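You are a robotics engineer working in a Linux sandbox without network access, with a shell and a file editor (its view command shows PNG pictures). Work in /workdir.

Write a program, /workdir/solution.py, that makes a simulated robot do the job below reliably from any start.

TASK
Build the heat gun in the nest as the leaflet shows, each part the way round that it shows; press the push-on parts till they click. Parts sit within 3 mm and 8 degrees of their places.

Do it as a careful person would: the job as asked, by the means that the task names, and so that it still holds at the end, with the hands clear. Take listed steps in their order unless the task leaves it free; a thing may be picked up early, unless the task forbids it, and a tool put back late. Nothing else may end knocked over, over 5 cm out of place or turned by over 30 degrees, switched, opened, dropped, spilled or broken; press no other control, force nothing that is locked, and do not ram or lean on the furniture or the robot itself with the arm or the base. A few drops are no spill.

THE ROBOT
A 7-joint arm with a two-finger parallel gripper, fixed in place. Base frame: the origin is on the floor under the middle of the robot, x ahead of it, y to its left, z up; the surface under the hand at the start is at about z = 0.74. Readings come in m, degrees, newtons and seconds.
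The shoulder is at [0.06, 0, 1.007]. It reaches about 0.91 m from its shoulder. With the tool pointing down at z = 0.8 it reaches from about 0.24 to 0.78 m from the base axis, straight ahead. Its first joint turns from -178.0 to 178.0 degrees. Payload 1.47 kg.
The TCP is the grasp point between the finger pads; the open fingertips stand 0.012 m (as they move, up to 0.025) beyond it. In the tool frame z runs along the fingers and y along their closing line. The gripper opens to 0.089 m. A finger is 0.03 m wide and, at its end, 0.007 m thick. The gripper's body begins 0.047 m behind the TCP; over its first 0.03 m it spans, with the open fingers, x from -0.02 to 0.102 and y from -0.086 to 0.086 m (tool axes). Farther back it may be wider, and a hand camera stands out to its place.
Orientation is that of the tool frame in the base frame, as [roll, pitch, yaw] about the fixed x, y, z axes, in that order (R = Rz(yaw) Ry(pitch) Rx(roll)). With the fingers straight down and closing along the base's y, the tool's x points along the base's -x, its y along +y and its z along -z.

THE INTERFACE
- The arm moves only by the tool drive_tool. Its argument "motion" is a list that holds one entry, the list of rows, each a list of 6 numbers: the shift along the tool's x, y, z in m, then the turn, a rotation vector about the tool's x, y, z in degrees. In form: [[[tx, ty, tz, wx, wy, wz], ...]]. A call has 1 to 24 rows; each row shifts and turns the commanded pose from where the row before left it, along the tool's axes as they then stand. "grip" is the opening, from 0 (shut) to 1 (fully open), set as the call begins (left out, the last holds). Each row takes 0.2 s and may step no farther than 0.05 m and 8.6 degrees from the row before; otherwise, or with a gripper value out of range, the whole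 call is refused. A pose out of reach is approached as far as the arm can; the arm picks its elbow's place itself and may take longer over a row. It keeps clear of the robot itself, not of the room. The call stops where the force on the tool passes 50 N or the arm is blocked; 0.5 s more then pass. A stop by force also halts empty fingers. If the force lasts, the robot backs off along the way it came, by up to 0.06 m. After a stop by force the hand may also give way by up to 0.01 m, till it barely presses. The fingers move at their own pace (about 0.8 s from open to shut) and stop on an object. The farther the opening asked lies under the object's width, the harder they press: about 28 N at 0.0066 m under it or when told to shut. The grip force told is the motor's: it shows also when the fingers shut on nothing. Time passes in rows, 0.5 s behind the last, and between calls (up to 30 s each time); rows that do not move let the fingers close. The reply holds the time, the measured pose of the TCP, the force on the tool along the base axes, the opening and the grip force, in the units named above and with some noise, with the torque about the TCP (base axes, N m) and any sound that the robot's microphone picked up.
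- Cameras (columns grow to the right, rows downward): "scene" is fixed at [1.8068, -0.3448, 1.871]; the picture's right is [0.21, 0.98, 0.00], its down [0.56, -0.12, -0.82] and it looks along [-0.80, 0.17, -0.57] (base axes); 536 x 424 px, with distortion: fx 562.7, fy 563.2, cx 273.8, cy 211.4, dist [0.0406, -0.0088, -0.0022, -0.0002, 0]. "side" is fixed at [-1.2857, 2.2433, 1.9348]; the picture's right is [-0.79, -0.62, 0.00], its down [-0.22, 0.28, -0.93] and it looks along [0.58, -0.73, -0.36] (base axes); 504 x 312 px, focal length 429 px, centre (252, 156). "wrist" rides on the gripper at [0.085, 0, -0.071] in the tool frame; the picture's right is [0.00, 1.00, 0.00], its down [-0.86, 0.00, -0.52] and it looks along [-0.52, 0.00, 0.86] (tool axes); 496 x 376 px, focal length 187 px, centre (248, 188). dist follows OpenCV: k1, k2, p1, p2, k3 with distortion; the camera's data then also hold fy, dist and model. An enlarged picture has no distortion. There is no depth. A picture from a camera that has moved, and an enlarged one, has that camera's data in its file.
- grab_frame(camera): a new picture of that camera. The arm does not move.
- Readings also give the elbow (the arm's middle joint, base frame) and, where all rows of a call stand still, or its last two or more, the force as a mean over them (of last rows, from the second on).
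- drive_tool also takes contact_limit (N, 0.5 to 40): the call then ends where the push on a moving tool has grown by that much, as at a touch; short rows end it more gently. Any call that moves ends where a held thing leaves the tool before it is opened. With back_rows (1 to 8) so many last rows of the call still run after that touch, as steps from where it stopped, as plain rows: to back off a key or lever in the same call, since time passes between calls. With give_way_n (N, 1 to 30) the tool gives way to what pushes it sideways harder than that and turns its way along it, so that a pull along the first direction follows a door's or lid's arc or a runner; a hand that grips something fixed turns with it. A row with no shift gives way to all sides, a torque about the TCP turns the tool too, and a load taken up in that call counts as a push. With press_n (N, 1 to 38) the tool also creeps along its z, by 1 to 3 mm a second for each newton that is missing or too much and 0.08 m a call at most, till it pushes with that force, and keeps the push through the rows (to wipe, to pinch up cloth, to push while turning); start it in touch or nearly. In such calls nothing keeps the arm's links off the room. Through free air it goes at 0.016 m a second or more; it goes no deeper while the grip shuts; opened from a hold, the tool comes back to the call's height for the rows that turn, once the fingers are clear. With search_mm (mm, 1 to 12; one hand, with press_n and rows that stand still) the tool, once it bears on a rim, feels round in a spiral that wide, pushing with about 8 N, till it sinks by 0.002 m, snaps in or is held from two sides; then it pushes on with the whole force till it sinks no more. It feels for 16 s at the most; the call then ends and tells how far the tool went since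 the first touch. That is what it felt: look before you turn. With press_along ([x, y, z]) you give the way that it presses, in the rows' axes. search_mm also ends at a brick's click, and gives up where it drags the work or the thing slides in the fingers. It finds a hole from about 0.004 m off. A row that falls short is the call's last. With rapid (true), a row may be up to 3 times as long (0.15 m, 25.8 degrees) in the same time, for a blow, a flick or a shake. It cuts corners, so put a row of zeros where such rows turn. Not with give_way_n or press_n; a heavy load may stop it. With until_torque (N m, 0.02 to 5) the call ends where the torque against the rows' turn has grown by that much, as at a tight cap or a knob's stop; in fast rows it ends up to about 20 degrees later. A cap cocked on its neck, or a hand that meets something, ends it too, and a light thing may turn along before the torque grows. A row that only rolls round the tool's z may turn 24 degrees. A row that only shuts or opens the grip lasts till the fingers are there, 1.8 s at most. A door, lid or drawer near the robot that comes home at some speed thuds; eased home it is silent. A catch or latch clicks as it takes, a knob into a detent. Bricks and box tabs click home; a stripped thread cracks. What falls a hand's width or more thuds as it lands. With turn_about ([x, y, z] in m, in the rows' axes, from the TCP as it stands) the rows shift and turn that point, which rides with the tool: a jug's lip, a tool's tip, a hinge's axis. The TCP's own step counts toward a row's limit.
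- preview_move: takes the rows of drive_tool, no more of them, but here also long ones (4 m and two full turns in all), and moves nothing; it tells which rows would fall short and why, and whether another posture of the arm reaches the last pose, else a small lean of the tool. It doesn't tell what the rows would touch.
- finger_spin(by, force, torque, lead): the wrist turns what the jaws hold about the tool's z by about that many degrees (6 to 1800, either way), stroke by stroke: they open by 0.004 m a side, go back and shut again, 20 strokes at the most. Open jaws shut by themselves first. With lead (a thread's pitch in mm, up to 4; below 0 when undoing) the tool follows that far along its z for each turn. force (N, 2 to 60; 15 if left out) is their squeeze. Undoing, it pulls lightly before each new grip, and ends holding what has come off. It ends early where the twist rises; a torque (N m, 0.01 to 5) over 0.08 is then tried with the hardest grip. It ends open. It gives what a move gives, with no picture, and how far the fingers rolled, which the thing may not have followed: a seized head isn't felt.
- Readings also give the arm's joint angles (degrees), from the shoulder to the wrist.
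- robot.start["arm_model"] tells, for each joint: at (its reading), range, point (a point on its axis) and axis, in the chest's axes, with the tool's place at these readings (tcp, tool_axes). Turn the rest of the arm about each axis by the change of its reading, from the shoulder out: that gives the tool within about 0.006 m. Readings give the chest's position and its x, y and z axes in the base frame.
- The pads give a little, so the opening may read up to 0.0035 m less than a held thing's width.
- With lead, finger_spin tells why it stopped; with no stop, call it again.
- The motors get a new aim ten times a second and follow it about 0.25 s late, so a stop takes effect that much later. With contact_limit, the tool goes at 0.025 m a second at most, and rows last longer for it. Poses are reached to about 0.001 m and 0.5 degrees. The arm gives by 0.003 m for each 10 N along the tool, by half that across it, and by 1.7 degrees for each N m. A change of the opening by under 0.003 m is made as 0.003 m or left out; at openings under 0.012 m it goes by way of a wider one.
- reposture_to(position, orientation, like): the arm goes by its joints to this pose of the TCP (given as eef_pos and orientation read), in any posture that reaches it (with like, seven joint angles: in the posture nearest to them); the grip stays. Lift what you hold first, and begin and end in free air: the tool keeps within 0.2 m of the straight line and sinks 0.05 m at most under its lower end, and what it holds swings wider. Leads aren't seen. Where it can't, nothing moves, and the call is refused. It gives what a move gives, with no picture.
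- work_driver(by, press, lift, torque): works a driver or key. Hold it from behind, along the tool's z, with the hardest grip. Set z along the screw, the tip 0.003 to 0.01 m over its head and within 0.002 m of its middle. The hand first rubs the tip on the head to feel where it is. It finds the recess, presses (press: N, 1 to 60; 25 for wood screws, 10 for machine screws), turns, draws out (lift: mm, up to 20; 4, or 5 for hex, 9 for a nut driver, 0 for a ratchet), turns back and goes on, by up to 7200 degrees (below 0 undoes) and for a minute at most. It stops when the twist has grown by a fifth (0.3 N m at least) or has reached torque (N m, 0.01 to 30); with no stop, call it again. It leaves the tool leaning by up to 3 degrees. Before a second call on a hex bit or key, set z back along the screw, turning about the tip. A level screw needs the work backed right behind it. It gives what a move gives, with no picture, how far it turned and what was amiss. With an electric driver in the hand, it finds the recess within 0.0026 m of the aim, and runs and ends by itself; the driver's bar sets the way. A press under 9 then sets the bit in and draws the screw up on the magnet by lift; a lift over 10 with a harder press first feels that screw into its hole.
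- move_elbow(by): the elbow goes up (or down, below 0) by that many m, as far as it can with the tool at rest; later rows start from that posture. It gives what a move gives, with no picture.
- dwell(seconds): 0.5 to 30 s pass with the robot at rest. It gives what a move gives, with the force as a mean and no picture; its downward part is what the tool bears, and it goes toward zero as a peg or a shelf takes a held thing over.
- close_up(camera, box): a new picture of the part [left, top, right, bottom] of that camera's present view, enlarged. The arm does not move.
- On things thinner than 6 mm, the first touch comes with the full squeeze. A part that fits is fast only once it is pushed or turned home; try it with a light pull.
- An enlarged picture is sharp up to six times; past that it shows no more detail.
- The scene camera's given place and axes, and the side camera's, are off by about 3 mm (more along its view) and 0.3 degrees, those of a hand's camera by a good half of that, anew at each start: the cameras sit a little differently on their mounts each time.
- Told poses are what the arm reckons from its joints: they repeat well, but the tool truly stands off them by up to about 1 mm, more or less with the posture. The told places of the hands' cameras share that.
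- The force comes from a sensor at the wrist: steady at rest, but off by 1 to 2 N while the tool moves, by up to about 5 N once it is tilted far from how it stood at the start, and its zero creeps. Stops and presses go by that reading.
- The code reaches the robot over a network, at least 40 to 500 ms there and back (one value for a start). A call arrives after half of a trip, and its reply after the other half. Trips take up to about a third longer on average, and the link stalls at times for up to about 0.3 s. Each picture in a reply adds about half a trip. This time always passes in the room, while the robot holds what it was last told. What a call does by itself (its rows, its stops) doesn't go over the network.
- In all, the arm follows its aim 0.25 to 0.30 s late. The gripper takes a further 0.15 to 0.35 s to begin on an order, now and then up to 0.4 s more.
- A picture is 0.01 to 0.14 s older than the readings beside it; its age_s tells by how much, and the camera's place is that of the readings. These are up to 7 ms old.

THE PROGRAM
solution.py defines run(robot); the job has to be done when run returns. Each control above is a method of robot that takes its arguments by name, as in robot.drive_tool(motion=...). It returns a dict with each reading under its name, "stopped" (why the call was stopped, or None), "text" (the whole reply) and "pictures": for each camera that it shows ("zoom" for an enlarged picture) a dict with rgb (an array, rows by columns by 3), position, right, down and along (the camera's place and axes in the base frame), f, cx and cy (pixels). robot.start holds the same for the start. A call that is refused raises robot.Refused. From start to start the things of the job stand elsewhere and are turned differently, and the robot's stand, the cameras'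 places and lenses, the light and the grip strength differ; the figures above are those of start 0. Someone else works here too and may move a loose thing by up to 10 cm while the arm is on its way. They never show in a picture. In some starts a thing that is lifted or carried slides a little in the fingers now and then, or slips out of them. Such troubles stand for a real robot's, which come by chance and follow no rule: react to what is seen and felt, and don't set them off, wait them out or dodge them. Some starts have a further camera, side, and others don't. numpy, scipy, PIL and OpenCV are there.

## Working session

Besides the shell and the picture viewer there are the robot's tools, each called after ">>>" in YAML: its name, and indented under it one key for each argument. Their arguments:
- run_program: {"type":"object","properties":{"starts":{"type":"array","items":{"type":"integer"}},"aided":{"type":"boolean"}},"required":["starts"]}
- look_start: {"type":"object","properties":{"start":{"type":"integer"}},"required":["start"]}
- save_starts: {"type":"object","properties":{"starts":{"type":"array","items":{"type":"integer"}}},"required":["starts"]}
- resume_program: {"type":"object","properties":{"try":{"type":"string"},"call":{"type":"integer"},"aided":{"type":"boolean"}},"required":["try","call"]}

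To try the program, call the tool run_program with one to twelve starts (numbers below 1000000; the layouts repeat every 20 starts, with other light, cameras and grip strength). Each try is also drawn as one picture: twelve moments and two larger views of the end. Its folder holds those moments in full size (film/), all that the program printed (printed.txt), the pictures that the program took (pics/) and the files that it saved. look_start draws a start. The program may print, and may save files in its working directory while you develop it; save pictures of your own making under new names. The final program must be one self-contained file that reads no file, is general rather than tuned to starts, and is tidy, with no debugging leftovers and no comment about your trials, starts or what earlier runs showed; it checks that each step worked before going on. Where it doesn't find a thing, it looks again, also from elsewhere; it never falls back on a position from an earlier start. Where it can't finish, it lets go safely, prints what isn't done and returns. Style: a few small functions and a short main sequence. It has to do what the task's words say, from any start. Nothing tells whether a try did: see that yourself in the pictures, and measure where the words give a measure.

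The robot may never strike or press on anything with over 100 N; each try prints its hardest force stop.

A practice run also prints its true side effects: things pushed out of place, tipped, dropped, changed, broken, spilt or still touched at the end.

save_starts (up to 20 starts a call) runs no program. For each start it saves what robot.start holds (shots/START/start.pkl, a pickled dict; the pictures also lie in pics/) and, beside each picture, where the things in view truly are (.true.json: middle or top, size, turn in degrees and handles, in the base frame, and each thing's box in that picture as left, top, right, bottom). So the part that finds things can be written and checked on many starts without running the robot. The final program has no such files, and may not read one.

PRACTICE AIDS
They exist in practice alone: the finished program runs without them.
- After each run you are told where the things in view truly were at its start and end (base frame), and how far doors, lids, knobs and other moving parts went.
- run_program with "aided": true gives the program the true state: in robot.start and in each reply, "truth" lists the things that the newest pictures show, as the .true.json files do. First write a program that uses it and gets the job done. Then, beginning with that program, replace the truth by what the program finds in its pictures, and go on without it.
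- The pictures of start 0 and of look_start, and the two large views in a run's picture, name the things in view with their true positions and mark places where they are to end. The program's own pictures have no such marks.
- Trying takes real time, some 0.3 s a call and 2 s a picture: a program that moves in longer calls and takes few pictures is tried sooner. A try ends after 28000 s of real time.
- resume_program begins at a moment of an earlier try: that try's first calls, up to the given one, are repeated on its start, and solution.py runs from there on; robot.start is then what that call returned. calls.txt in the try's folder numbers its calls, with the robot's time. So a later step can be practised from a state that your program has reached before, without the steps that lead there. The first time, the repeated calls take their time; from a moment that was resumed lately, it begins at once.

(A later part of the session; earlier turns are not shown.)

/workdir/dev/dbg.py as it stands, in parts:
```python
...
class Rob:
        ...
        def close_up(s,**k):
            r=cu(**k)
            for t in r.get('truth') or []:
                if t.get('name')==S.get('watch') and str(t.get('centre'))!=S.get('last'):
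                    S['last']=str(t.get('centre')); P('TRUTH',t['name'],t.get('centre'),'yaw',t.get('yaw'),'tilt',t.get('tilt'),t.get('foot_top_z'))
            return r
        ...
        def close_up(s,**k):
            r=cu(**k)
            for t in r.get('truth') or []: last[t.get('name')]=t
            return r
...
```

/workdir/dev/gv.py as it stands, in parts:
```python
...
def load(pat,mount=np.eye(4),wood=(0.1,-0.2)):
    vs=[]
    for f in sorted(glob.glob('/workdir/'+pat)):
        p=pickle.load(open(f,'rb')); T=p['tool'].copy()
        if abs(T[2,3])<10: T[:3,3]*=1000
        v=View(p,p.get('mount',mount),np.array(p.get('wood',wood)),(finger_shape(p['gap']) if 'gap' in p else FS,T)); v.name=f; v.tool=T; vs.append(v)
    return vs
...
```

View /workdir/v/a.png

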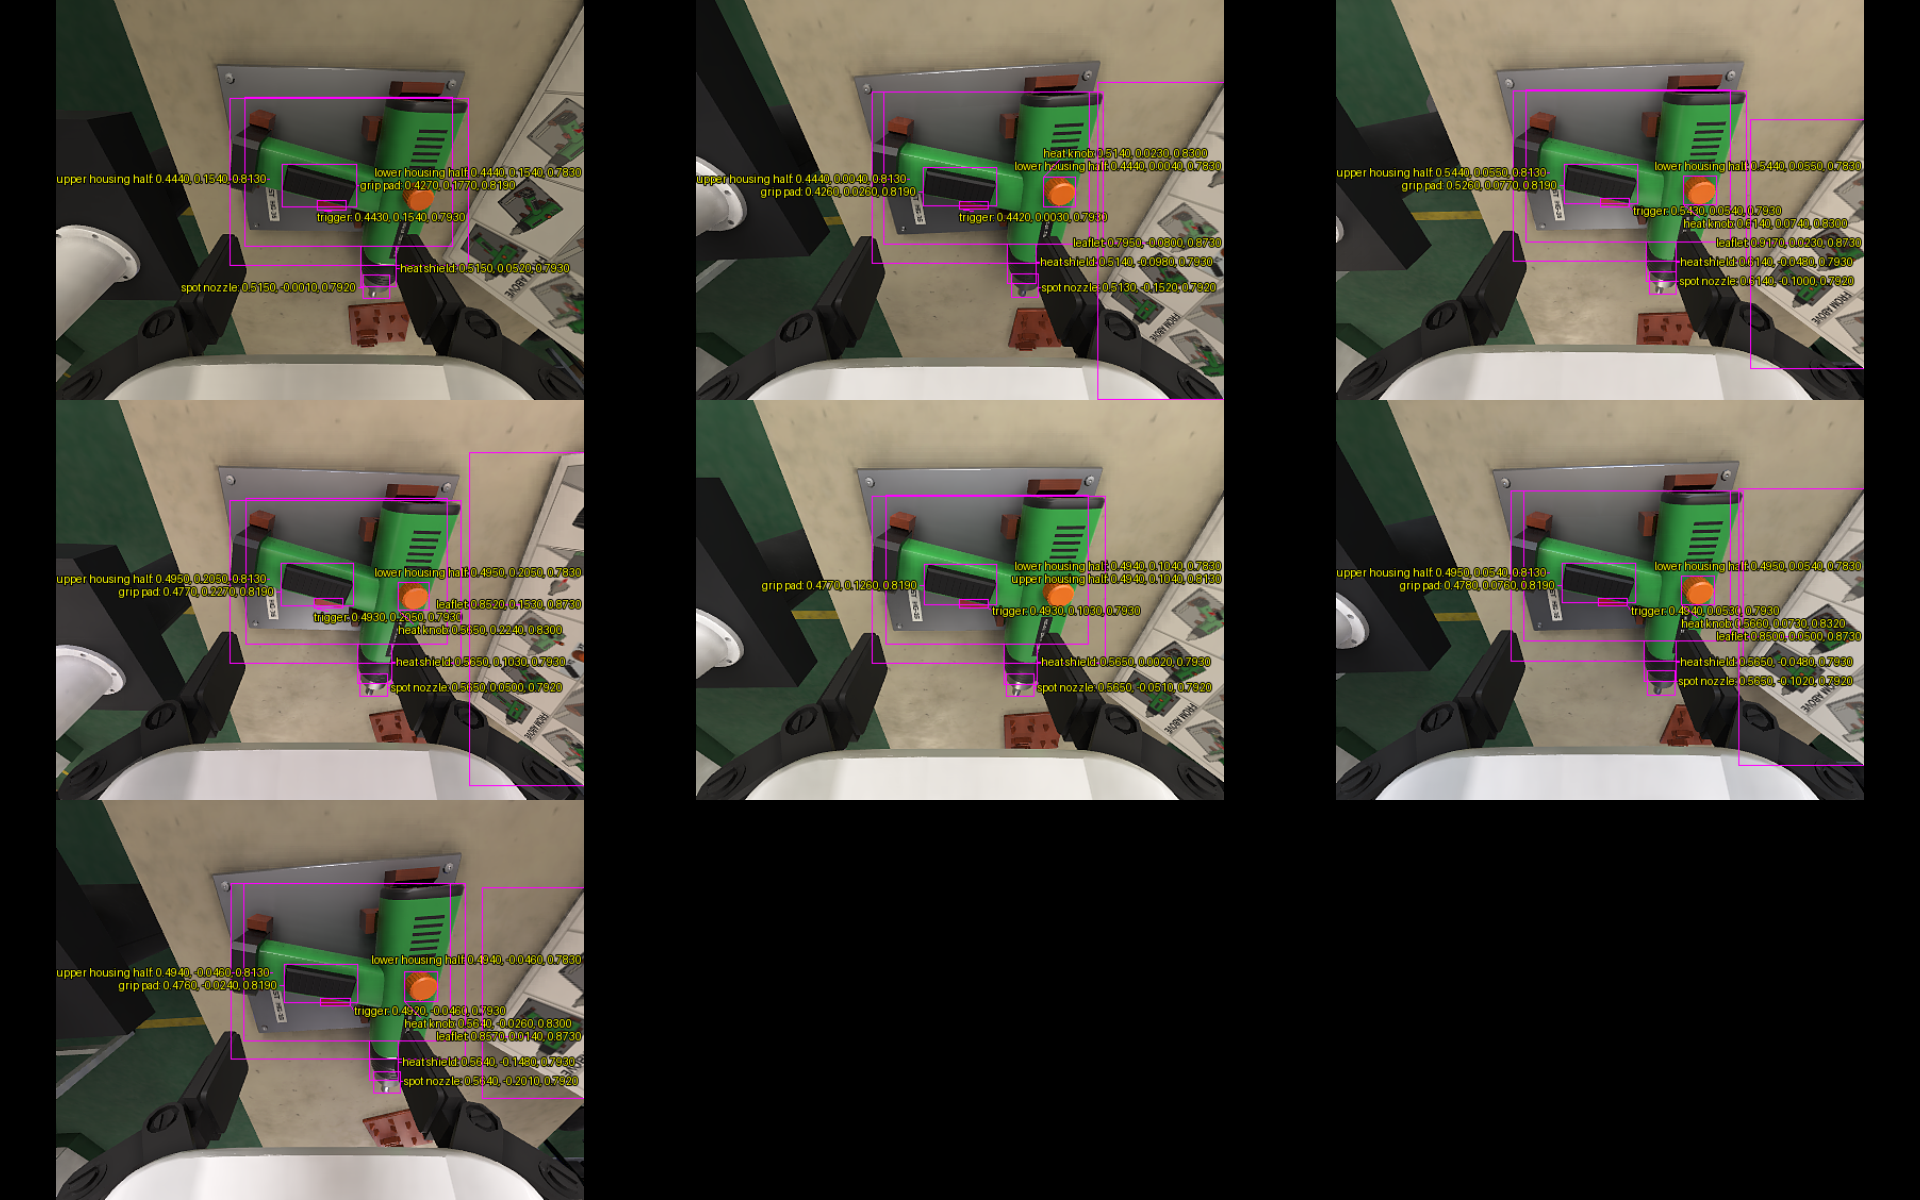

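```bash
cd /workdir && cat src/e_arm.py
```

```text
# ---------------------------------------------------------------- the arm

CAMERA = np.array([85, 0, -72])
FULL_GAP = 88.8


class Trouble(Exception):
    """A step did not go as planned."""


class Hopeless(Exception):
    """The job can't be finished."""


class Lost(Trouble):
    """A thing is not where it was thought to be."""

    def __init__(self, thing):
        super().__init__(f"the {thing.name} is not where it was")
        self.thing = thing


def between(a, b, step):
    """Poses on the straight way from a to b, b included."""
    move = unpose(inv(a) @ b)
    count = int(max(norm(move[:3]) / step, norm(move[3:]) / 7.5)) + 1
    return [a @ pose(*move * (i + 1) / count) for i in range(count)]


class Arm:
    """The robot's controls in terms of poses. `load` is the part in the fingers and `held` its pose in the tool's frame."""

    def __init__(self, robot):
        self.robot, self.reply, self.lens = robot, robot.start, robot.start["pictures"]["wrist"]
        self.shoulder = np.multiply(robot.start["chest position"], 1000) + 60 * X
        self.aim, self.camera = self.tool, inv(self.tool) @ camera_pose(self.lens)
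        self.mount, self.wood, self.load, self.held, self.clicked = pose(), None, None, pose(), False

    @property
    def tool(self):
        turn = Rotation.from_euler("xyz", self.reply["orientation"], degrees=True)
        return pose(*np.multiply(self.reply["eef_pos"], 1000), *turn.as_rotvec(degrees=True))

    @property
    def gap(self):
        return 1000 * self.reply["finger_gap"]

    @property
    def force(self):
        return np.array(self.reply["contact_force"])

    def twist_posture(self):
        """The present posture, its twist counted the way round that the wrist is wound."""
        rx, ry, twist = posture(self.tool, self.shoulder)
        wound = abs(twist) > 140 and twist * self.reply["joint angles"][6] > 0
        return np.array([rx, ry, twist - 360 * np.sign(twist) * wound])

    def drive(self, poses, **options):
        """One call through the poses. The commanded pose is tracked, and drawn toward the measured one."""
        way = [self.aim, *poses]
        rows = [(unpose(inv(a) @ b) / [1000, 1000, 1000, 1, 1, 1]).tolist() for a, b in zip(way, way[1:])]
        try:
            self.reply = self.robot.drive_tool(motion=[rows], **options)
        except self.robot.Refused as refusal:
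            raise Trouble(f"a move was refused: {refusal}") from None
        self.clicked |= "click" in self.reply["text"] or "snap" in self.reply["text"]
        off = unpose(inv(way[-1]) @ self.tool)
        if self.reply["stopped"] or norm(self.force) < 4:
            self.aim = way[-1] @ pose(*off * (1 if self.reply["stopped"] or norm(off) > 2 else 0.35))
        else:
            self.aim = way[-1]
        if self.load and ("left the tool" in self.reply["text"] or self.gap < 1.5):
            raise Lost(self.load)
        return not self.reply["stopped"] and not ("out of reach" in self.reply["text"] and norm(off) > 3)

    def follow(self, poses, **options):
        """Drives the tool through the poses; False if it was stopped on the way."""
        return all(self.drive(poses[i:i + 24], **options) for i in range(0, len(poses), 24))

    def line(self, goal, step=40, **options):
        return self.follow(between(self.aim, goal, step), **options)

    def settle(self, goal, way):
        """Goes to a pose, and comes in again while the tool stands too far off it across the way."""
        self.line(goal, 3)
        for side in X, Y, -X, -Y:
            if norm(np.cross(apply(goal, 25 * Z) - apply(self.tool, 25 * Z), way)) < 0.4:
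                break
            self.follow([pose(*1.5 * np.cross(way, side + Z) - 1.5 * way) @ goal, pose(*-way) @ goal, goal])

    def press(self, way, force, **options):
        """Pushes along a direction with a force."""
        self.drive([self.aim] * 4, press_n=force, press_along=(way @ self.tool[:3, :3]).tolist(), **options)
        self.aim = self.tool

    def press_home(self, way, forces):
        """Pushes harder and harder till a click is heard, then eases off. As the arm gives outward, a downward push aims inward."""
        way = unit(way + 0.45 * way[2] * unit((self.tool[:3, 3] - self.shoulder) * [1, 1, 0]))
        for force in forces:
            if not self.clicked:
                self.press(way, force)
        if not self.clicked and max(forces) > 30:
            self.line(pose(*4 * way) @ self.aim, 0.4, contact_limit=5)
        self.press(way, 1)

    def unwind(self):
        """Brings the upper arm, which winds up over many moves, back to its middle. The tool has to hang free and straight."""
        joints = self.reply["joint angles"]
        like = [bearing(self.tool[:3, 3] - self.shoulder), 0, 0, joints[3], 0, joints[5], 0]
        with suppress(self.robot.Refused):
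            self.reply = self.robot.reposture_to(position=self.reply["eef_pos"], orientation=self.reply["orientation"], like=like)
        self.aim = self.tool

    def grip(self, gap):
        self.drive([self.aim], grip=min(1, float(gap) / FULL_GAP))

    def view(self, point=None, size=None):
        """A picture, enlarged to `size` around a point if one is given."""
        frame, centre = np.array(self.lens["rgb"].shape[1::-1]), np.array([self.lens["cx"], self.lens["cy"]])
        half = frame / 2
        if point is not None:
            q = apply(inv(self.tool @ self.camera), point)
            half = half * np.clip(self.lens["f"] * size * norm(q) / q[2] ** 2 / frame[1], 1 / 6, 1)
            centre = centre + self.lens["f"] * q[:2] / q[2]
        centre = np.clip(centre, half, frame - half)
        picture = self.robot.close_up(camera="wrist", box=[*map(float, centre - half), *map(float, centre + half)])["pictures"]["zoom"]
        tool = camera_pose(picture) @ inv(self.camera)
        load = [(self.load.shape, tool @ self.held)] if self.load else []
        return View(picture, self.mount, self.wood, (finger_shape(round(self.gap, 1)), tool), *load)
```

```bash
cd /workdir && cat src/f_finding.py; cat dev/wrapper.py; cat dev/dbg.py
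```

```text
# ---------------------------------------------------------------- finding things

TILES = (310, 270), (530, 330), (760, 360)
HEADROOM = 108
SURE = 0.36


class Bench:
    """The table, what is known of the things on it, and the ways to look at them."""

    def __init__(self, arm):
        self.arm, self.table, self.top = arm, 740, None
        self.leaflet, self.nest, self.rack = fixtures()
        self.parts = gun_parts()
        self.inner, self.outer = self.parts[:12], self.parts[12:]
        self.things = {thing.name: thing for thing in [self.leaflet, self.nest, self.rack, *self.parts]}

    def known(self, *but):
        """Shapes and poses of all that has been found and is not in the hand."""
        return [(thing.shape, thing.pose) for thing in self.things.values() if thing.pose is not None and thing not in (self.arm.load, *but)]

    def shift(self, thing, T):
        """Gives a thing a new pose; the parts that are seated on it follow."""
        thing.pose = T
        for part in self.parts:
            if part.seated and part.base == thing.name:
                self.shift(part, self.seat(part))

    def seat(self, part):
        """The part's place on its base, as that stands now."""
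        base = self.things[part.base]
        return base.pose @ inv(base.seat) @ part.seat

    def sits(self, part, T, within):
        """Whether a pose lies within so many mm, and five more degrees, of the part's place."""
        seats = [self.seat(part) @ U for U in part.alike]
        tilt = min(angle(T[:3, 2], seat[:3, 2]) if part.turns == ROUND else norm(unpose(inv(T) @ seat)[3:]) for seat in seats)
        return tilt < within + 5 and norm(apply(T - seats[0], part.shape.centre)) < within

    def relief(self, place, *but):
        return Relief(place, self.table, self.known(*but))

    def bulk(self):
        """Points on the hand and on what it holds, in the tool's frame."""
        load = [apply(self.arm.held, self.arm.load.shape.corners)] if self.arm.load else []
        return np.concatenate([hand(self.arm.gap), *load])

    def skyline(self, points):
        """How high things may stand near these points. A loose one may have been moved by 10 cm."""
        height = self.table
        for thing in self.things.values():
            if thing.pose is not None and thing not in (self.arm.load, self.leaflet):
                loose = thing in self.parts and not thing.seated and thing.name not in RACK_PLACES
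                near = norm(points[:, :2] - thing.centre[:2], axis=1) < thing.shape.radius + (100 if loose else 30)
                height = np.maximum(height, near * apply(thing.pose, thing.shape.corners)[:, 2].max())
        return height

    def raised(self, tool, barely=False):
        """The pose, lifted till it clears all that lies on the table."""
        points = apply(tool, self.bulk())
        floor = self.skyline(points) + 14 if barely else self.table + HEADROOM
        return pose(z=max(0, (floor - points[:, 2]).max())) @ tool

    def leaflet_room(self, tool):
        if self.leaflet.pose is None:
            return np.inf
        planes = self.leaflet.shape.faces[-1] @ inv(self.leaflet.pose)
        return (apply(tool, self.bulk()) @ planes[:, :3].T + planes[:, 3]).max(1).min()

    def route(self, goal, farthest):
        """Poses that lead up, round the shoulder at no more than a distance, and down to the goal. A load is carried low and slowly."""
        shoulder, laden, ends = self.arm.shoulder, self.arm.load is not None, []
        pace = 0.4 if laden else 1
        for tool, lean_and_twist in (self.arm.tool, self.arm.twist_posture()), (goal, posture(goal, self.arm.shoulder)):
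            arm = tool[:3, 3] - shoulder
            level = min(self.arm.tool[2, 3], goal[2, 3]) if laden else self.raised(tool)[2, 3]
            ends.append(np.r_[min(norm(arm[:2]), farthest), bearing(arm), level - shoulder[2], lean_and_twist])
        change = np.abs(ends[1] - ends[0])
        count = int(max(norm(change[:3] * [1, 10, 1]) / 36, (change[1] + norm(change[3:])) / 7.2) / pace) + 2
        arc = [from_posture(shoulder + apply(pose(rz=azimuth), [r, 0, z]), rest, shoulder) for r, azimuth, z, *rest in np.linspace(*ends, count)]
        keys = [self.arm.aim, *[self.raised(T, barely=laden) for T in (self.arm.aim, *arc, goal)], goal]
        return [T for a, b in zip(keys, keys[1:]) for T in between(a, b, 40 * pace)]

    def travel(self, goal, gap=None):
        """Goes to a pose, past the leaflet. The fingers take up a new opening only once they are clear of everything."""
        options, clear = {}, self.raised(self.arm.aim)
        if gap and abs(gap - self.arm.gap) > 1:
            options = {"grip": min(1, float(gap) / FULL_GAP)}
            if clear[2, 3] > self.arm.aim[2, 3] + 15:
                self.arm.line(clear)
        routes = [self.route(goal, farthest) for farthest in (900, 600, 520, 440)]
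        if not self.arm.follow(max(routes, key=lambda route: min(25, *map(self.leaflet_room, route))), **options):
            raise Trouble("the arm was stopped on its way")

    def straighten(self):
        """Unwinds the arm, high over the table, if it has wound up."""
        if abs(self.arm.reply["joint angles"][2]) > 50:
            out = unit((self.arm.tool[:3, 3] - self.arm.shoulder) * [1, 1, 0])
            self.travel(from_posture(np.r_[(self.arm.shoulder + 400 * out)[:2], self.table + 300], (0, 0, 0), self.arm.shoulder))
            self.arm.unwind()

    def overlook(self, point, twists=(0, 60, -60, 120, -120), height=200, aside=0):
        """Brings the camera over a point of the table, or so far aside of it, as well as the arm can."""
        def cost(tool):
            return strain(self.raised(tool), self.arm.shoulder) + max(0, 30 - self.leaflet_room(self.raised(tool)))
        tools = [from_posture(np.r_[point[:2], self.table], (0, lean, twist), self.arm.shoulder) for lean in (0, 15, -15, -30) for twist in twists]
        tools = [pose(*height * unit(Z - aslant * tool[:3, 2])) @ tool @ pose(*aside * X - CAMERA) for tool in tools for aslant in (0, 9)]
        with suppress(Trouble):
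            self.travel(self.raised(min(tools, key=cost)), FULL_GAP)

    def scan(self, shift=0):
        """Wide views and enlarged tiles of the whole table."""
        views = []
        self.straighten()
        for azimuth in np.arange(90, -91, -30) * np.sign(bearing(self.arm.tool[:3, 3] - self.arm.shoulder) + 0.1) + shift:
            station = pose(*self.arm.shoulder[:2], self.table, rz=azimuth)
            self.travel(station @ pose(580, 0, 430, ry=-25) @ DOWN @ pose(*-CAMERA), FULL_GAP)
            views.append([self.arm.view(), *[self.arm.view(apply(station, r * X), size) for r, size in TILES]])
        wide, tiles = [row[0] for row in views], [tile for row in views for tile in row[1:]]
        self.arm.wood = wood_colour(tiles)
        for view in wide + tiles:
            view.wood = self.arm.wood
        self.top = table_top(tiles, self.table)
        return wide, tiles

    def on_table(self, point, margin=0):
        column, row = np.clip(apply(inv(GROUND), point)[:2], 0, np.array(self.top.shape[::-1]) - 1).astype(int)
        return grown(self.top, -margin - 1)[row, column]

    def free_spots(self, part):
        """Places on the table with room around them, the handiest first."""
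        taken = ~self.top.astype(bool) * np.uint8(1)
        for shape, T in *self.known(part), (MUZZLE_ROOM, self.nest.pose):
            cv2.fillConvexPoly(taken, cv2.convexHull(apply(inv(GROUND) @ T, shape.corners)[:, :2].astype(np.int32)), 1)
        room = cv2.distanceTransform(1 - taken, cv2.DIST_L2, 5)[::5, ::5].T.ravel() * GROUND[0, 0]
        spots = apply(pose(z=self.table) @ GROUND, grid(range(0, taken.shape[1], 5), range(0, taken.shape[0], 5)))
        merit = (np.minimum(room, part.shape.radius + 60) - 0.15 * np.abs(norm((spots - self.arm.shoulder)[:, :2], axis=1) - 420)
                 - 0.03 * norm(spots - part.centre, axis=1))
        merit[room < 0.7 * part.shape.radius + 20] = -np.inf
        while merit.max() > -np.inf:
            yield spots[merit.argmax()]
            merit[norm(spots - spots[merit.argmax()], axis=1) < 100] = -np.inf

    def spots(self, views, eager=False):
        """Where the views show something on the table that is not known yet; if eager, one of them is enough."""
        groups = [[view] for view in views] if eager else [views]
        cells = np.any([unknown_cells(group, self.table, self.known()) for group in groups], axis=0)
        return [(spot, radius) for spot, radius in patches(cells, self.table) if norm(spot - self.arm.shoulder) < 950]

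    def find_large(self, thing, wide, tiles):
        """Looks for a large thing around the patches of its colour."""
        found = []
        for spot, _ in patches(ground(tiles, self.table, self.known(), thing.colour) & self.top, self.table)[:4]:
            view = min(wide, key=lambda view: norm(view.eye - spot))
            rough, first = recognise(thing, view, thing.rests[:1], spot, 0.9 * thing.shape.radius, self.known())
            if rough is not None and self.on_table(apply(rough, thing.shape.centre)):
                for reach in 5, 10:
                    T, score = fit(thing.shape, rough, [tile for tile in tiles if tile.shows(thing.shape, rough)] or [view], FLAT, reach, self.known())
                    found.append((T, 0.3 * first + 0.7 * score))
        T, score = max(found, key=lambda entry: entry[1], default=(None, 0))
        thing.pose = T if score > SURE else None

    def find_rack(self, wide, tiles):
        """Looks for the rack with the parts that it holds."""
        load = [solid for name, place in RACK_PLACES.items() for solid in placed(place, *self.things[name].shape.solids)]
        full = Thing("full rack", "brown", Shape(self.rack.shape.solids[0], *load, bulk=self.rack.shape.solids[1:], step=2.5))
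        self.find_large(full, wide, tiles)
        if full.pose is not None:
            self.rack.pose = full.pose
            for name, place in RACK_PLACES.items():
                self.things[name].pose = full.pose @ place

    def calibrate(self):
        """Measures the nest, the table's height and the camera's mount."""
        views, finger_views = [], []
        for twist in 120, 40, -40, -120:
            self.overlook(self.nest.centre, [twist], 230)
            views += [self.arm.view(apply(self.nest.pose, point), 130) for point in ([25, 0, -25], [139, 0, -25], [60, -155, -25])]
            finger_views.append(self.arm.view(self.arm.tool[:3, 3], 90))
        self.nest.pose, self.arm.mount = calibrate(self.nest.shape, self.nest.pose, views, finger_views)
        self.table = self.nest.pose[2, 3] - NEST_HEIGHT

    def identify(self, spots, attempt):
        """Looks closely at each spot and shares the spots out among the missing parts, less choosy with each attempt."""
        missing = [part for part in self.parts if part.pose is None]
        found = []
        for spot, radius in sorted(spots, key=lambda entry: bearing(entry[0])):
            self.overlook(spot)
            view = self.arm.view(spot, 2 * radius + 70)
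            if any(norm(other - spot) < radius + 15 for other, _ in self.spots([view])):
                found.append([recognise(part, view, part.rests[:1 if attempt < 2 else None], spot, radius + 10, self.known()) for part in missing])
        if found:
            for i, j in zip(*linear_sum_assignment([[score ** 2 for _, score in row] for row in found], maximize=True)):
                if found[i][j][1] > (1.4 - 0.2 * attempt) * SURE:
                    missing[j].pose = found[i][j][0]

    def examine(self, part, spot, radius, hint):
        """Looks from four sides how a part lies near a spot, be it askew or on top of others. None if it is not there."""
        views, reach, others = [], part.shape.radius + radius, self.known()
        for twist in np.array([135, 45, -45, -135]) * np.sign(self.arm.twist_posture()[2] + 0.1):
            self.overlook(spot, [twist], 170 + reach, 90)
            views.append(self.arm.view(spot, 2 * reach + 10))
        flat, _ = recognise(part, views[1], part.rests, np.r_[spot[:2], self.table], radius, others)
        T, score = fit_tumbled(part, views, [hint, flat], others)
        if score < (1.3 if part.large else 1.8) * SURE:
            T, score = fit_tumbled(part, views, [T, *tumbled_guesses(part, views, spot, radius)], others)
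        if radius > 15 and not part.large and score > 0.9 * SURE:
            return self.examine(part, apply(T, part.shape.centre), 15, T)
        return T if score > 1.3 * SURE else None

    def leads(self, part, hints):
        """Spots near which a lost part may lie, each with a radius; the likeliest come first."""
        def strays(views, eager):
            return sorted([(spot + 15 * Z, radius) for spot, radius in self.spots(views, eager)], key=lambda entry: norm(entry[0] - middle))[:5]

        if norm(apply(hints[0] - self.seat(part), part.shape.centre)) < part.depth + 40:
            yield apply(hints[0] + self.seat(part), part.shape.centre) / 2, 35
        for middle in [apply(hint, part.shape.centre) for hint in hints]:
            self.overlook(middle, height=200 + part.shape.radius)
            yield from strays([self.arm.view(middle, 2 * part.shape.radius + 240)], False)
            yield np.r_[middle[:2], self.table + 35], 65
        for shift in 0, 15:
            yield from strays(self.scan(shift)[1], shift > 0)
            for spot in *apply(self.nest.pose, grid((30, 140), (10, -80, -160), (-20,))), *apply(self.rack.pose, grid((-45, 45), (0,), (25,))):
                yield spot + shift * (X + 2 * Z), 70

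    def find_again(self, part, hints):
        """Looks for a part near the poses where it was last known, and else all over the table, the nest and the rack."""
        was, part.pose = part.pose, None
        try:
            sightings = (self.examine(part, spot, radius, was) for spot, radius in self.leads(part, [was, *hints]))
            found = next((T for T in sightings if T is not None), None)
        finally:
            part.pose = was
        if found is None:
            raise Hopeless(f"the {part.name} is not to be found")
        centre = apply(found, part.shape.centre)
        flat = pose(*centre[:2], self.table) @ settled(part.shape, found)
        part.seated = norm(centre - part.centre) < 12 if part.seated else part.push is None and self.sits(part, found, 3)
        self.shift(part, flat if norm(apply(flat - found, part.shape.corners), axis=1).max() < 2.5 else found)

    def find_missing(self, attempt):
        wide, tiles = self.scan((0, 15, -8)[attempt])
        for thing in self.leaflet, self.nest, self.things["lower half"], self.things["upper half"]:
            if thing.pose is None:
                self.find_large(thing, wide, tiles)
        if self.rack.pose is None:
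            self.find_rack(wide, tiles)
        if self.leaflet.pose is not None and self.nest.pose is not None:
< truncated lines 252-276 >
...r x in a)+'\n')
def f1(v,n=1): return '['+' '.join(f'{x:.{n}f}' for x in v)+']'
class Rob:
    def __init__(s,r): s.r=r; s.start=r.start; s.Refused=r.Refused
    def __getattr__(s,name):
        f=getattr(s.r,name)
        def g(**k):
            try: r=f(**k)
            except s.r.Refused as e: P('REFUSED',name,e); raise
            S['n']+=1
            if name!='close_up':
                rows=np.array(k['motion'][0]) if 'motion' in k else np.zeros((0,6))
                opt={a:(round(b,3) if isinstance(b,float) else b) for a,b in k.items() if a not in ('motion','press_along')}
                if 'eef_pos' not in r: P(name,r['text']); return r
                extra=[l for l in r['text'].split('\n') if l.split(':')[0] not in ('time','eef_pos','orientation','contact_force','torque','finger_gap','grasp_force','joint angles','elbow','chest position','chest axes','mean force',"joints allow a turn about the tool's z of",'') and not l.startswith('truth')]
                P(f"#{S['n']} t{r['time']:.0f} {len(rows)}r {f1(rows[:,:3].sum(0)*1000)} {opt or ''} -> {f1(np.array(r['eef_pos'])*1000)} F{f1(r['contact_force'])} M{f1(r['torque'],2)} J{f1(r['joint angles'][2::2]+r['joint angles'][5:6],0)} g{r['finger_gap']*1000:.1f}/{r['grasp_force']:.0f}",' | '.join(extra)[:400])
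            return r
        return g
def wrap_fn(obj,name,show):
    f=getattr(obj,name)
    @functools.wraps(f)
    def g(*a,**k):
        t=time.process_time(); r=f(*a,**k); show(r,time.process_time()-t,*a,**k); return r
    setattr(obj,name,g)
def trace(obj,name,label):
    f=getattr(obj,name)
    def g(*a,**k):
        P('>',name,label(*a,**k)); S['depth']+=1
        try: return f(*a,**k)
        except gun.Trouble as e: P('!!',name,e); raise
        finally: S['depth']-=1
    setattr(obj,name,g)
def nameof(shape):
    return next((n for n,t in S['bench'].things.items() if t.shape is shape),'?')
def draw(v,items,others=()):
    im=np.ascontiguousarray(v.rgb[...,::-1])
    for s,T in items:
        p,n=v.seen(s,T,others)
        if len(p)<3: continue
        o,w=v.edge_offsets(v.project(p),n,max(.8,.15*v.f/norm(v.eye-p.mean(0))))
        for u,ww in zip(v.project(p),w): cv2.circle(im,tuple((u*16).astype(int)),12,(255,255,0) if ww>.4 else (255,0,255),-1,cv2.LINE_AA,4)
    return im
def on_view(v,t,arm,*a):
    S['pic']+=1; v.n=S['n']; os.makedirs('w',exist_ok=True); b=S['bench']
    pickle.dump(dict(rgb=v.rgb,f=v.f,centre=v.centre,camera=v.camera,tool=v.fingers[1],gap=arm.gap,wood=v.wood,mount=arm.mount,held=arm.held,load=arm.load and arm.load.name,poses={n:t.pose for n,t in b.things.items()}),open(f'w/{v.n}.pkl','wb'))
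def on_fit(r,t,shape,T,views,slack=None,reach=2,others=(),axes=np.eye(4)):
    if sys._getframe(2).f_code.co_name in ('search','<listcomp>','locate','fit_tumbled'): return
    c=apply(T,shape.centre); F=pose(*c,*unpose(axes)[3:]); d=unpose(inv(F)@r[0]@inv(T)@F)
    P('fit',nameof(shape),[v.n for v in views][:4],f1(d,2),f'score {r[1]:.2f}',f1([gun.match(v,shape,r[0],others) for v in views[:4]],2))
    os.makedirs('fit',exist_ok=True)
    if len(views)<=3:
        for v in views: cv2.imwrite(f'fit/{v.n}.png',draw(v,[(shape,r[0])],others))
def on_plan(m,t,part,goals,here,there,sh,*a):
    if m is gun.NO_MOVE: P('plan',part.name,'NONE',f'{t:.1f}s'); return
    U=inv(S['bench'].nest.pose)@m.goal@m.grasp
    P('plan',part.name,f'{t:.1f}s merit {m.merit:.1f} w{m.width} spread {m.spread} short {m.short:.1f} tip',f1(apply(U,[0,0,finger_tip(m.width)])),'z',f1(U[:3,2],2),'x',f1(U[:3,0],2),'pick',f1(posture(m.source@m.grasp,sh),0),'place',f1(posture(m.goal@m.grasp,sh),0))
def on_search(r,t,thing,view,*a):
    if r[1]>.3: P('search',thing.name,view.n,f'{r[1]:.2f}',f1(apply(r[0],thing.shape.centre)))
wrap_fn(gun.Arm,'view',on_view); wrap_fn(gun,'fit',on_fit); wrap_fn(gun,'locate',lambda r,t,sh,T,vs,sl,lo,ot,ax:on_fit(r,t,sh,T,vs,sl,2,ot,ax)); wrap_fn(gun,'plan_move',on_plan); wrap_fn(gun,'search',on_search)
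wrap_fn(gun,'calibrate',lambda r,t,sh,T,vs,fv:P('calibrated nest',f1(unpose(r[0]),2),'mount',f1(unpose(r[1]),2),f1([gun.match(v,sh,r[0],()) for v in vs],2),f1([gun.match(v,*v.fingers,()) for v in fv],2)))
def on_tumbled(r,t,part,views,guesses,others):
    T,s=r; P('tumbled',part.name,[v.n for v in views],len(guesses),f'{t:.0f}s score {s:.2f}',T is not None and (f1(apply(T,part.shape.middle)),f'tilt {angle(T[:3,2],Z):.0f}',f1(T[2,:3],2)))
    os.makedirs('fit',exist_ok=True)
    if T is not None:
        for v in views: cv2.imwrite(f'fit/{v.n}.png',draw(v,[(part.shape,T)],others))
wrap_fn(gun,'fit_tumbled',on_tumbled)
trace(gun.Bench,'examine',lambda b,p,spot,r,h: f'{p.name} {f1(spot,0)} r{r:.0f}')
def on_line(r,t,arm,poses,**k):
    g=poses[-1]
    if S['bench'].nest.pose is not None and len(poses)>1 and norm(poses[-2][:3,3]-g[:3,3])<4: P('   lack(gun)',f1((apply(g,25*Z)-apply(arm.tool,25*Z))@(S['bench'].nest.pose[:3,:3]),2),f1(unpose(inv(arm.tool)@g)[3:],2))
wrap_fn(gun.Arm,'follow',on_line)
for n,f in list(vars(gun).items()):
    if n not in ('way_in','entry','lack','offsets','let_go') and callable(f) and hasattr(f,'__code__') and f.__code__.co_varnames[:1]==('bench',) and f.__code__.co_argcount:
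        trace(gun,n,lambda b,*a,**k: getattr(a[0],'name','') if a else '')
_sh=gun.Bench.shift
def shift(b,th,T):
    if th.name=='lower half' and th.seated and sys._getframe(1).f_code.co_name!='_sh': P('housing at',f1(unpose(inv(b.nest.pose)@T)))
    _sh(b,th,T)
gun.Bench.shift=shift
ARM=('mount','wood','held','shoulder','camera','lens')
def checkpoint(name):
    b=S['bench']; a=b.arm
    st=dict(n=S['n'],arm={k:getattr(a,k) for k in ARM},load=a.load and a.load.name,table=b.table,top=b.top,things={n:(t.pose,t.seated,t.clicked) for n,t in b.things.items()})
    pickle.dump(st,open(f'cp_{name.replace(" ","_")}.pkl','wb')); P(f'== checkpoint {name} call {S["n"]}')
def begin(robot,cp=None):
    sys.tracebacklimit=-2
    r=Rob(robot)
    if cp:
        st=pickle.load(open('/workdir/runs/'+cp,'rb')); r.start=dict(robot.start); r.start['pictures']={'wrist':st['arm']['lens']}
        if 'eef_pos' not in r.start or 'chest position' not in r.start: r.start.update(robot.dwell(seconds=0.5)); r.start['pictures']={'wrist':st['arm']['lens']}; st['n']+=1
    a=gun.Arm(r); b=gun.Bench(a); S['bench']=b
    if cp:
        for k,v in st['arm'].items(): setattr(a,k,v)
        S['n']=st['n']; b.table,b.top=st['table'],st['top']; a.load=st['load'] and b.things[st['load']]
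        for n,(T,s,*c) in st['things'].items(): b.things[n].pose,b.things[n].seated,b.things[n].clicked=T,s,bool(c and c[0])
        if a.held is None or not a.load: a.held=pose()
        if cp<'018':
            b.nest.pose=b.nest.pose@pose(z=1)
            for p in b.parts:
                if p.seated: p.pose=b.nest.pose@p.seat
    return b
def whole(robot):
    sys.tracebacklimit=None; del sys.tracebacklimit
    r=Rob(robot); B=gun.Bench
    def mk_bench(a): S['bench']=B(a); return S['bench']
    gun.Bench=mk_bench
    fp=gun.fit_part
    def fit_part(b,p):
        if p is b.parts[0] and not p.seated: checkpoint('survey')
        again=p.done; fp(b,p); checkpoint(p.name+' 2'*again)
    gun.fit_part=fit_part
    t=time.time()
    try: gun.run(r)
    except Exception: P('CRASH',traceback.format_exc()); print('CRASH, see log')
    finally: P(f'== end real {time.time()-t:.0f}s cpu {time.process_time():.0f}s')
TN={'lower half':'lower housing half','heater':'heater cartridge','motor':'fan motor','switch':'trigger switch','board':'speed board','cutout':'ceramic cutout','inlet':'mains inlet','capacitor':'block capacitor','upper half':'upper housing half','nozzle':'spot nozzle','knob':'heat knob'}
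def droptest(robot,names=None,lo=.15,hi=.8,clear=False):
    """practice only: opens the hand during each part's first carry, to exercise the recovery"""
    rng=np.random.default_rng(int(abs(robot.start['eef_pos'][0]*1e4))+int(time.time())%1000); dropped=set()
    fo=gun.Arm.follow
    def follow(a,poses,**k):
        if a.load and a.load.name not in dropped and len(poses)>12 and not k and (names is None or a.load.name in names):
            dropped.add(a.load.name); part=a.load
            G=[apply(inv(S['bench'].nest.pose)@T@a.held,part.shape.centre) for T in poses]
            ok=[i for i in range(2,len(poses)-3) if not(-70<G[min(i+3,len(G)-1)][0]<280 and -240<G[min(i+3,len(G)-1)][1]<100)] if clear else range(int(lo*len(poses)),int(hi*len(poses)))
            n=int(rng.choice(list(ok) or [2])); S['watch']=TN.get(part.name,part.name)
            m=max(1,n-20); fo(a,poses[:m]); fo(a,poses[m:n]) if n>m else 0
            a.load=None; a.drive(poses[n:n+2],grip=min(1,(a.gap+14)/88.8)); a.grip(0); a.load=part
            P('TESTDROP',part.name,f'row {n}/{len(poses)}','gun frame',f1(apply(inv(S['bench'].nest.pose)@a.tool@a.held,part.shape.centre),0)); raise gun.Lost(part)
        return fo(a,poses,**k)
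    gun.Arm.follow=follow
    cu=robot.close_up
    class R2:
        start=robot.start; Refused=robot.Refused
        def __getattr__(s,n): return getattr(robot,n)
        def close_up(s,**k):
            r=cu(**k)
            for t in r.get('truth') or []:
                if t.get('name')==S.get('watch') and str(t.get('centre'))!=S.get('last'):
                    S['last']=str(t.get('centre')); P('TRUTH',t['name'],t.get('centre'),'yaw',t.get('yaw'),'tilt',t.get('tilt'),t.get('foot_top_z'))
            return r
    fp=gun.fit_part; seen=set()
    def fit_part(b,p):
        if p.name in seen: return
        seen.add(p.name); t=S['n']
        try: fp(b,p); P('RESULT',p.name,'ok',S['n']-t)
        except gun.Hopeless as e:
            P('RESULT',p.name,'FAILED',e)
            if p.name in ('lower half','heater','motor','upper half'): raise
            gun.stand_clear(b); del b.things[p.name]; b.parts.remove(p)
        S['watch']=None
    gun.fit_part=fit_part
    whole(R2())

def circle(b,middle,size,h=260):
    vs=[]
    for tw in (0,120,-120):
        tool=from_posture(np.r_[middle[:2],b.table],(0,0,tw),b.arm.shoulder)
        tool=pose(*(0.33*h*tool[:3,0]+h*Z))@tool@pose(*-CAMERA)
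        with suppress(gun.Trouble): b.travel(b.raised(tool),FULL_GAP)
        vs.append(b.arm.view(middle,size))
    return vs
def dropdata(robot):
    """practice only: drops parts over the nest and the rack and takes pictures of them"""
    seed=int(abs(robot.start['eef_pos'][0]*1e4)+abs(robot.start['eef_pos'][1]*1e5))+int(time.time())%1000
    rng=np.random.default_rng(seed); last={}
    cu=robot.close_up
    class R2:
        start=robot.start; Refused=robot.Refused
        def __getattr__(s,n): return getattr(robot,n)
        def close_up(s,**k):
            r=cu(**k)
            for t in r.get('truth') or []: last[t.get('name')]=t
            return r
    def run(r):
        b=gun.Bench(gun.Arm(r)); b.survey(); k=int(rng.choice([1,2,3,4,4,5]))
        for p in b.parts[:k]: gun.fit_part(b,p)
        rest=[p for p in b.parts[k:] if p.name!='upper half']; rng.shuffle(rest)
        rest=sorted(rest[:8],key=lambda p:p.name not in RACK_PLACES); out=[]
        for p in rest:
            try:
                b.straighten(); move=gun.plan_seating(b,p)
                if move.merit<-6: move=gun.plan_turning(b,p,10)
                gun.take(b,p,move); a=b.arm
                rack=rng.random()<(.7 if p.name in RACK_PLACES else .15)
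                spot=apply(b.rack.pose,[rng.uniform(-70,70),rng.uniform(-55,55),0]) if rack else apply(b.nest.pose,[rng.uniform(-15,175),rng.uniform(-180,45),0])
                T=(move.source if rack else move.goal)@inv(a.held); T=pose(*(np.r_[spot[:2],b.table]-apply(T@a.held,p.shape.centre)))@T
                T=b.raised(T,barely=rng.random()<.6); b.travel(pose(10,10)@T)
                a.load=None; a.drive([pose(5,5)@T,T],grip=min(1,(a.gap+10)/88.8)); a.held=pose(); p.pose=None
                a.line(b.raised(pose(z=30)@a.aim)); last.pop(TN.get(p.name,p.name),None)
                wide=circle(b,np.r_[spot[:2],b.table+25],280); t=last.get(TN.get(p.name,p.name))
                close=circle(b,np.array(t['centre'])*1000+rng.normal(0,3,3),2*p.shape.radius+40,200) if t and t['centre'][2]>.7 else []
                out.append(dict(name=p.name,spot=spot,rack=rack,truth=t,wide=[v.n for v in wide],close=[v.n for v in close],table=b.table)); pickle.dump(out,open('drops.pkl','wb'))
                P('DROP',p.name,'rack' if rack else 'nest',f1(spot,0),t and (t['centre'],t['yaw'],t['tilt']))
                del b.things[p.name]; b.parts.remove(p)
            except gun.Trouble as e:
                P('SKIP',p.name,e); b.arm.load=None; b.arm.held=pose(); b.arm.grip(88); b.arm.line(b.raised(b.arm.aim))
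    gun.run=run
    whole(R2())

def faulttest(robot,doubt=True,misplace=0.,threaded=False):
    """practice only: forces the second look, lets go of parts beside their seats, or part way on"""
    rng=np.random.default_rng(int(abs(robot.start['eef_pos'][0]*1e4))+int(time.time())%1000); hit=set(); looked=set()
    si=gun.sight
    def sight(b,th,*a,**k):
        T=si(b,th,*a,**k)
        if doubt and sys._getframe(1).f_code.co_name=='check_seat' and th.done and th.name not in looked:
            looked.add(th.name); P('TESTDOUBT',th.name); raise gun.Lost(th)
        return T
    gun.sight=sight
    def on_sits(r,t,b,p,T,w):
        F=pose(*apply(b.seat(p),p.shape.centre),*unpose(b.nest.pose)[3:])
        P('sits',p.name,r,w,f1(apply(inv(F)@T,p.shape.centre)))
    wrap_fn(gun.Bench,'sits',on_sits)
    ins=gun.insert; tw=gun.thread_wheel
    def slip(b,p):
        a=b.arm; a.load=None; a.grip(a.gap+8); a.line(pose(z=45)@a.aim,5); a.load=p; raise gun.Lost(p)
    def insert(b,p,turn,short):
        a=b.arm
        if p.name not in hit and p.push is None and not p.large and rng.random()<misplace:
            hit.add(p.name); q=rng.uniform(0,6.28); d=rng.uniform(3,6)*np.array([np.cos(q),np.sin(q),0]); P('TESTMISPLACE',p.name,f1(d@b.nest.pose[:3,:3]))
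            a.line(pose(*d)@gun.entry(b,p,turn,p.depth+2),3); a.line(pose(*d)@gun.entry(b,p,turn,short),1.5,contact_limit=2); return
        if p.name not in hit and threaded and p.name=='knob':
            hit.add(p.name); back=p.depth*rng.uniform(.3,.7); P('TESTSLIP',p.name,f'{back:.0f}')
            a.settle(gun.entry(b,p,turn,p.depth+2),gun.way_in(b,p)); a.line(gun.entry(b,p,turn,back),1.5,contact_limit=3); slip(b,p)
        return ins(b,p,turn,short)
    def thread(b,p,turn):
        tw(b,p,turn)
        if p.name not in hit and threaded=='wheel': hit.add(p.name); P('TESTSLIP',p.name); slip(b,p)
    gun.insert=insert; gun.thread_wheel=thread
    fp=gun.fit_part; seen=set()
    def fit_part(b,p):
        if p.name in seen and p.done: return
        seen.add(p.name); t=S['n']
        try: fp(b,p); P('RESULT',p.name,'ok',S['n']-t)
        except gun.Hopeless as e:
            P('RESULT',p.name,'FAILED',e)
            if p.name in ('lower half','heater','motor','upper half'): raise
            gun.stand_clear(b); p.seated=p.clicked=True
    gun.fit_part=fit_part
    whole(robot)
```

```bash
cd /workdir && cat runs/04[3-6]*/log.txt | grep -iE "click|snap" | sed -E 's/.*g[0-9.]+\/[0-9]+ //' | sed -E 's/[0-9.]+/N/g' | sort | uniq -c | sort -rn | head -20; echo; awk '/> build_in knob/,/checkpoint knob call/' runs/046_start86/log.txt | cut -c1-230 | tail -32
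```

```text
    163 heard: snap
      2 heard: snap | stopped in row N: the force on the tool changed by as much as was asked; the commanded pose now lies on the row's line, as far along as the tool got

      lack(gun) [0.08 -0.12 0.37] [0.15 0.35 0.04]
   #760 t1866 1r [-0.0 -0.0 0.0] {'grip': 0.0} -> [336.9 -75.6 767.0] F[-0.3 0.3 -0.4] M[-0.04 -0.02 0.02] J[5 3 -3 22] g21.6/28 
   > draw_off knob
  > line_up knob
   > sight upper half
    #761 t1872 22r [146.5 -70.1 -108.5]  -> [490.4 -25.8 874.9] F[-0.2 0.5 -0.2] M[-0.08 -0.01 0.01] J[10 0 -3 48] g21.6/28 
       lack(gun) [-0.05 -0.01 -0.20] [-0.03 -0.14 0.05]
    > measure_hold 
     fit knob [763] [0.05 0.00 0.30 -0.04 0.74 -0.00] score 0.64 [0.69]
    #764 t1876 10r [75.4 0.0 7.3]  -> [565.8 -25.8 866.4] F[0.1 0.2 0.0] M[-0.02 0.02 0.01] J[9 -3 -1 51] g21.6/28 
    fit upper half [762, 765] [0.03 -0.04 0.60 -0.16 -0.24 0.10] score 0.69 [0.78 0.63]
   > measure_hold 
    fit knob [766] [0.02 0.02 0.02 -0.08 0.33 -0.00] score 0.65 [0.69]
  > insert knob
   #767 t1880 2r [-0.2 -0.4 5.9]  -> [565.3 -25.5 859.9] F[-0.5 0.1 -0.8] M[-0.01 -0.07 0.02] J[9 -4 0 51] g21.6/28 
      lack(gun) [-0.05 0.07 0.33] [0.10 0.16 -0.03]
   #768 t1883 8r [0.3 -0.0 10.6] {'contact_limit': 5} -> [565.4 -25.6 851.7] F[-0.2 1.0 3.1] M[-0.01 -0.04 0.02] J[9 -4 0 49] g21.6/28 
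      lack(gun) [-0.08 -0.11 -2.17] [0.01 -0.04 0.06]
   > press_on knob
    #769 t1884 4r [0.0 0.0 0.0] {'press_n': 10} -> [565.2 -25.5 851.4] F[0.2 0.4 9.7] M[-0.02 -0.07 0.02] J[9 -4 0 48] g21.6/28 
    #770 t1886 4r [0.0 0.0 -0.0] {'press_n': 20} -> [564.8 -25.6 850.1] F[2.2 0.6 18.5] M[-0.03 -0.08 0.04] J[9 -4 0 47] g21.6/28 heard: snap
    #771 t1888 4r [0.0 0.0 0.0] {'press_n': 1} -> [565.1 -25.6 850.2] F[1.0 0.5 3.0] M[0.01 -0.11 0.04] J[9 -4 0 49] g21.6/28 
  #772 t1890 1r [0.0 0.0 0.0] {'grip': 0.293} -> [564.3 -25.4 848.6] F[-0.3 -0.3 0.3] M[-0.01 -0.05 0.01] J[9 -4 0 48] g25.6/0 
 > check_seat knob
  > sight knob
   #773 t1891 1r [-0.5 0.1 -23.6]  -> [564.4 -25.5 872.5] F[-0.2 0.4 -0.5] M[-0.04 -0.02 0.02] J[9 -3 -0 52] g25.6/0 
   #774 t1895 7r [-75.0 0.2 0.5] {'grip': 1} -> [489.3 -25.5 873.2] F[-0.3 0.3 -0.1] M[-0.04 -0.03 0.02] J[9 -0 -3 47] g88.8/0 
      lack(gun) [0.13 0.46 0.33] [-0.00 0.10 -0.18]
   #776 t1898 7r [75.1 -0.1 -0.2]  -> [564.7 -26.0 873.1] F[-0.3 0.1 -0.3] M[0.00 -0.03 0.02] J[9 -3 -1 50] g88.8/0 
      lack(gun) [-0.34 0.10 0.43] [-0.00 0.20 -0.18]
   fit knob [775, 777] [-0.07 -0.04 0.46 0.50 -0.02 0.03] score 0.65 [0.69 0.70]
== checkpoint knob call 777
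```

```bash
cd /workdir && grep -n -iE "knob" src/*.py | cut -c1-260; ls runs/049_start93/pics | tail -70 | grep png | tr '\n' ' '; python - <<'E'
import json
for n in (693,695,697,699,706,707,709,710,719,721,723,725):
    try:
        d=json.load(open(f'/workdir/runs/049_start93/pics/{n}_zoom.json')); print(n,{k:d[k] for k in d if k in('position','f','time')})
    except Exception as e: pass
E
```

```text
src/b_models.py:204:        Part("knob", "red", Shape(lathe((11.05, 0), (11.05, 12.7), (9.7, 14)), *rings(0, 3.3)), pose(75.2, z=29.2), [round_hold(11, 0, 13)],
638_zoom.png 644_zoom.png 646_zoom.png 647_zoom.png 649_zoom.png 661_zoom.png 663_zoom.png 665_zoom.png 667_zoom.png 672_zoom.png 673_zoom.png 675_zoom.png 676_zoom.png 689_zoom.png 691_zoom.png 696_zoom.png 698_zoom.png 706_zoom.png 707_zoom.png 709_zoom.png 710_zoom.png 719_zoom.png 721_zoom.png 723_zoom.png 725_zoom.png 732_zoom.png 734_zoom.png 736_zoom.png 738_zoom.png 740_zoom.png 742_zoom.png 745_zoom.png 747_zoom.png 749_zoom.png 751_zoom.png 706 {'position': [0.4795, 0.0866, 0.9403], 'f': 523.6}
707 {'position': [0.4796, 0.0866, 0.9403], 'f': 522.5}
709 {'position': [0.4983, 0.1595, 0.9202], 'f': 693.9}
710 {'position': [0.4985, 0.1595, 0.9207], 'f': 525.8}
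719 {'position': [0.4801, 0.0865, 0.9467], 'f': 452.8}
721 {'position': [0.5, 0.1591, 0.9461], 'f': 678.5}
723 {'position': [0.5668, 0.1155, 0.9319], 'f': 288.6}
725 {'position': [0.5671, 0.1909, 0.926], 'f': 370.9}
```

```bash
cd /workdir && cp solution.py dev/final_049.py && cat > solution.py <<'E'
import numpy as np
def run(robot):
    def knob(tag):
        r=robot.close_up(camera="wrist",box=[150,120,350,300])
        print(tag,[(t['name'],t['centre'],t.get('tilt'),t.get('foot_top_z')) for t in r.get('truth') or [] if 'knob' in t['name'] or 'upper' in t['name']])
    def show(r): print(r['eef_pos'],r['contact_force'],r['finger_gap'],[l for l in r['text'].split('\n') if 'heard' in l or 'stopped' in l])
    show(robot.start); knob('begin')
    z=[[[0]*6]*4]
    for f in 10,20,30,38,38,1:
        show(robot.drive_tool(motion=z,press_n=f)); knob(f)
    show(robot.drive_tool(motion=[[[0]*6]],grip=.4)); knob('open')
    show(robot.drive_tool(motion=[[[0,0,-.03,0,0,0]]])); knob('up')
E
```

```text
(no output)
```

>>> resume_program:
  try: "runs/049_start93"
  call: 665
  aided: true

```text
start 93: the program ran to its end; ended at 1369 s after 17 calls; force stops 0; side effects: hg upper is still touched; hg pad is still touched; picture: runs/050_start93/film.png
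truly, at the start (base frame, m): lower housing half middle [0.441, -0.157, 0.758], turned -86.0 degrees; air grille middle [0.658, -0.349, 0.774], turned -4.0 degrees; vane ring middle [0.654, -0.392, 0.774], turned -7.0 degrees; heater cartridge middle [0.725, -0.338, 0.772], turned -11.0 degrees; fan motor middle [0.415, -0.45, 0.767], turned 169.0 degrees; ceramic cutout middle [0.369, 0.243, 0.754], turned -55.0 degrees; trigger switch middle [0.48, 0.225, 0.754], turned -125.0 degrees; speed board middle [0.509, 0.287, 0.754], turned -75.0 degrees; block capacitor middle [0.524, 0.356, 0.754], turned 115.0 degrees; mains inlet middle [0.438, 0.476, 0.755], turned -36.0 degrees; trigger middle [0.316, 0.142, 0.751], turned -66.0 degrees; fan wheel middle [0.518, -0.329, 0.748], turned 0.0 degrees; upper housing half middle [0.687, 0.431, 0.759], turned 83.0 degrees; heat shield middle [0.664, -0.282, 0.778], turned -95.0 degrees; spot nozzle middle [0.655, -0.149, 0.755], turned 120.0 degrees; grip pad middle [0.422, -0.312, 0.745], turned 3.0 degrees
truly, at the end (base frame, m): lower housing half middle [0.493, 0.054, 0.813], turned -90.0 degrees; air grille middle [0.564, 0.142, 0.823], turned -178.0 degrees; heater cartridge middle [0.564, -0.027, 0.823], turned 174.0 degrees; fan motor middle [0.564, 0.086, 0.823], turned -180.0 degrees; speed board middle [0.461, 0.08, 0.823], turned -105.0 degrees; mains inlet middle [0.411, 0.093, 0.824], turned -105.0 degrees; trigger middle [0.492, 0.053, 0.823], turned -101.0 degrees; fan wheel middle [0.564, 0.11, 0.823], turned 0.0 degrees; upper housing half middle [0.493, 0.054, 0.843], turned -90.0 degrees; heat shield middle [0.564, -0.048, 0.823], turned 138.0 degrees; spot nozzle middle [0.564, -0.102, 0.822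], turned 0.0 degrees; grip pad middle [0.476, 0.076, 0.849], turned 90.0 degrees; heat knob middle [0.564, 0.073, 0.861], turned 173.0 degrees; leaflet middle [0.85, 0.05, 0.873], turned -98.0 degrees
[0.4762, 0.0763, 0.835] [1.7, 1.1, 0.9] 0.064 []
begin [('upper housing half', [0.494, 0.054, 0.813], 0, [0.794, 0.831])]
[0.4762, 0.0764, 0.8349] [-3.9, 0.0, 9.7] 0.064 []
10 [('upper housing half', [0.494, 0.054, 0.812], 0, [0.794, 0.831])]
[0.4775, 0.0764, 0.8349] [-7.1, -0.9, 21.2] 0.064 []
20 [('upper housing half', [0.495, 0.054, 0.812], 0, [0.794, 0.831])]
[0.478, 0.0765, 0.833] [-8.2, -1.3, 27.8] 0.064 []
30 [('upper housing half', [0.496, 0.054, 0.812], 0, [0.794, 0.831])]
[0.4792, 0.0766, 0.833] [-11.9, -0.8, 38.0] 0.064 []
38 [('upper housing half', [0.497, 0.054, 0.812], 0, [0.794, 0.831])]
[0.4795, 0.0766, 0.833] [-11.2, -0.6, 37.6] 0.064 []
38 [('upper housing half', [0.497, 0.054, 0.812], 0, [0.794, 0.831])]
[0.4761, 0.0763, 0.833] [2.2, 0.9, 0.8] 0.064 []
1 [('upper housing half', [0.494, 0.054, 0.813], 0, [0.794, 0.831])]
[0.4761, 0.0763, 0.833] [2.2, 1.0, 0.7] 0.064 []
open [('upper housing half', [0.494, 0.054, 0.813], 0, [0.794, 0.831])]
[0.4757, 0.0762, 0.863] [-0.4, -0.2, -3.5] 0.064 []
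up [('upper housing half', [0.493, 0.054, 0.843], 0, [0.824, 0.862])]
```

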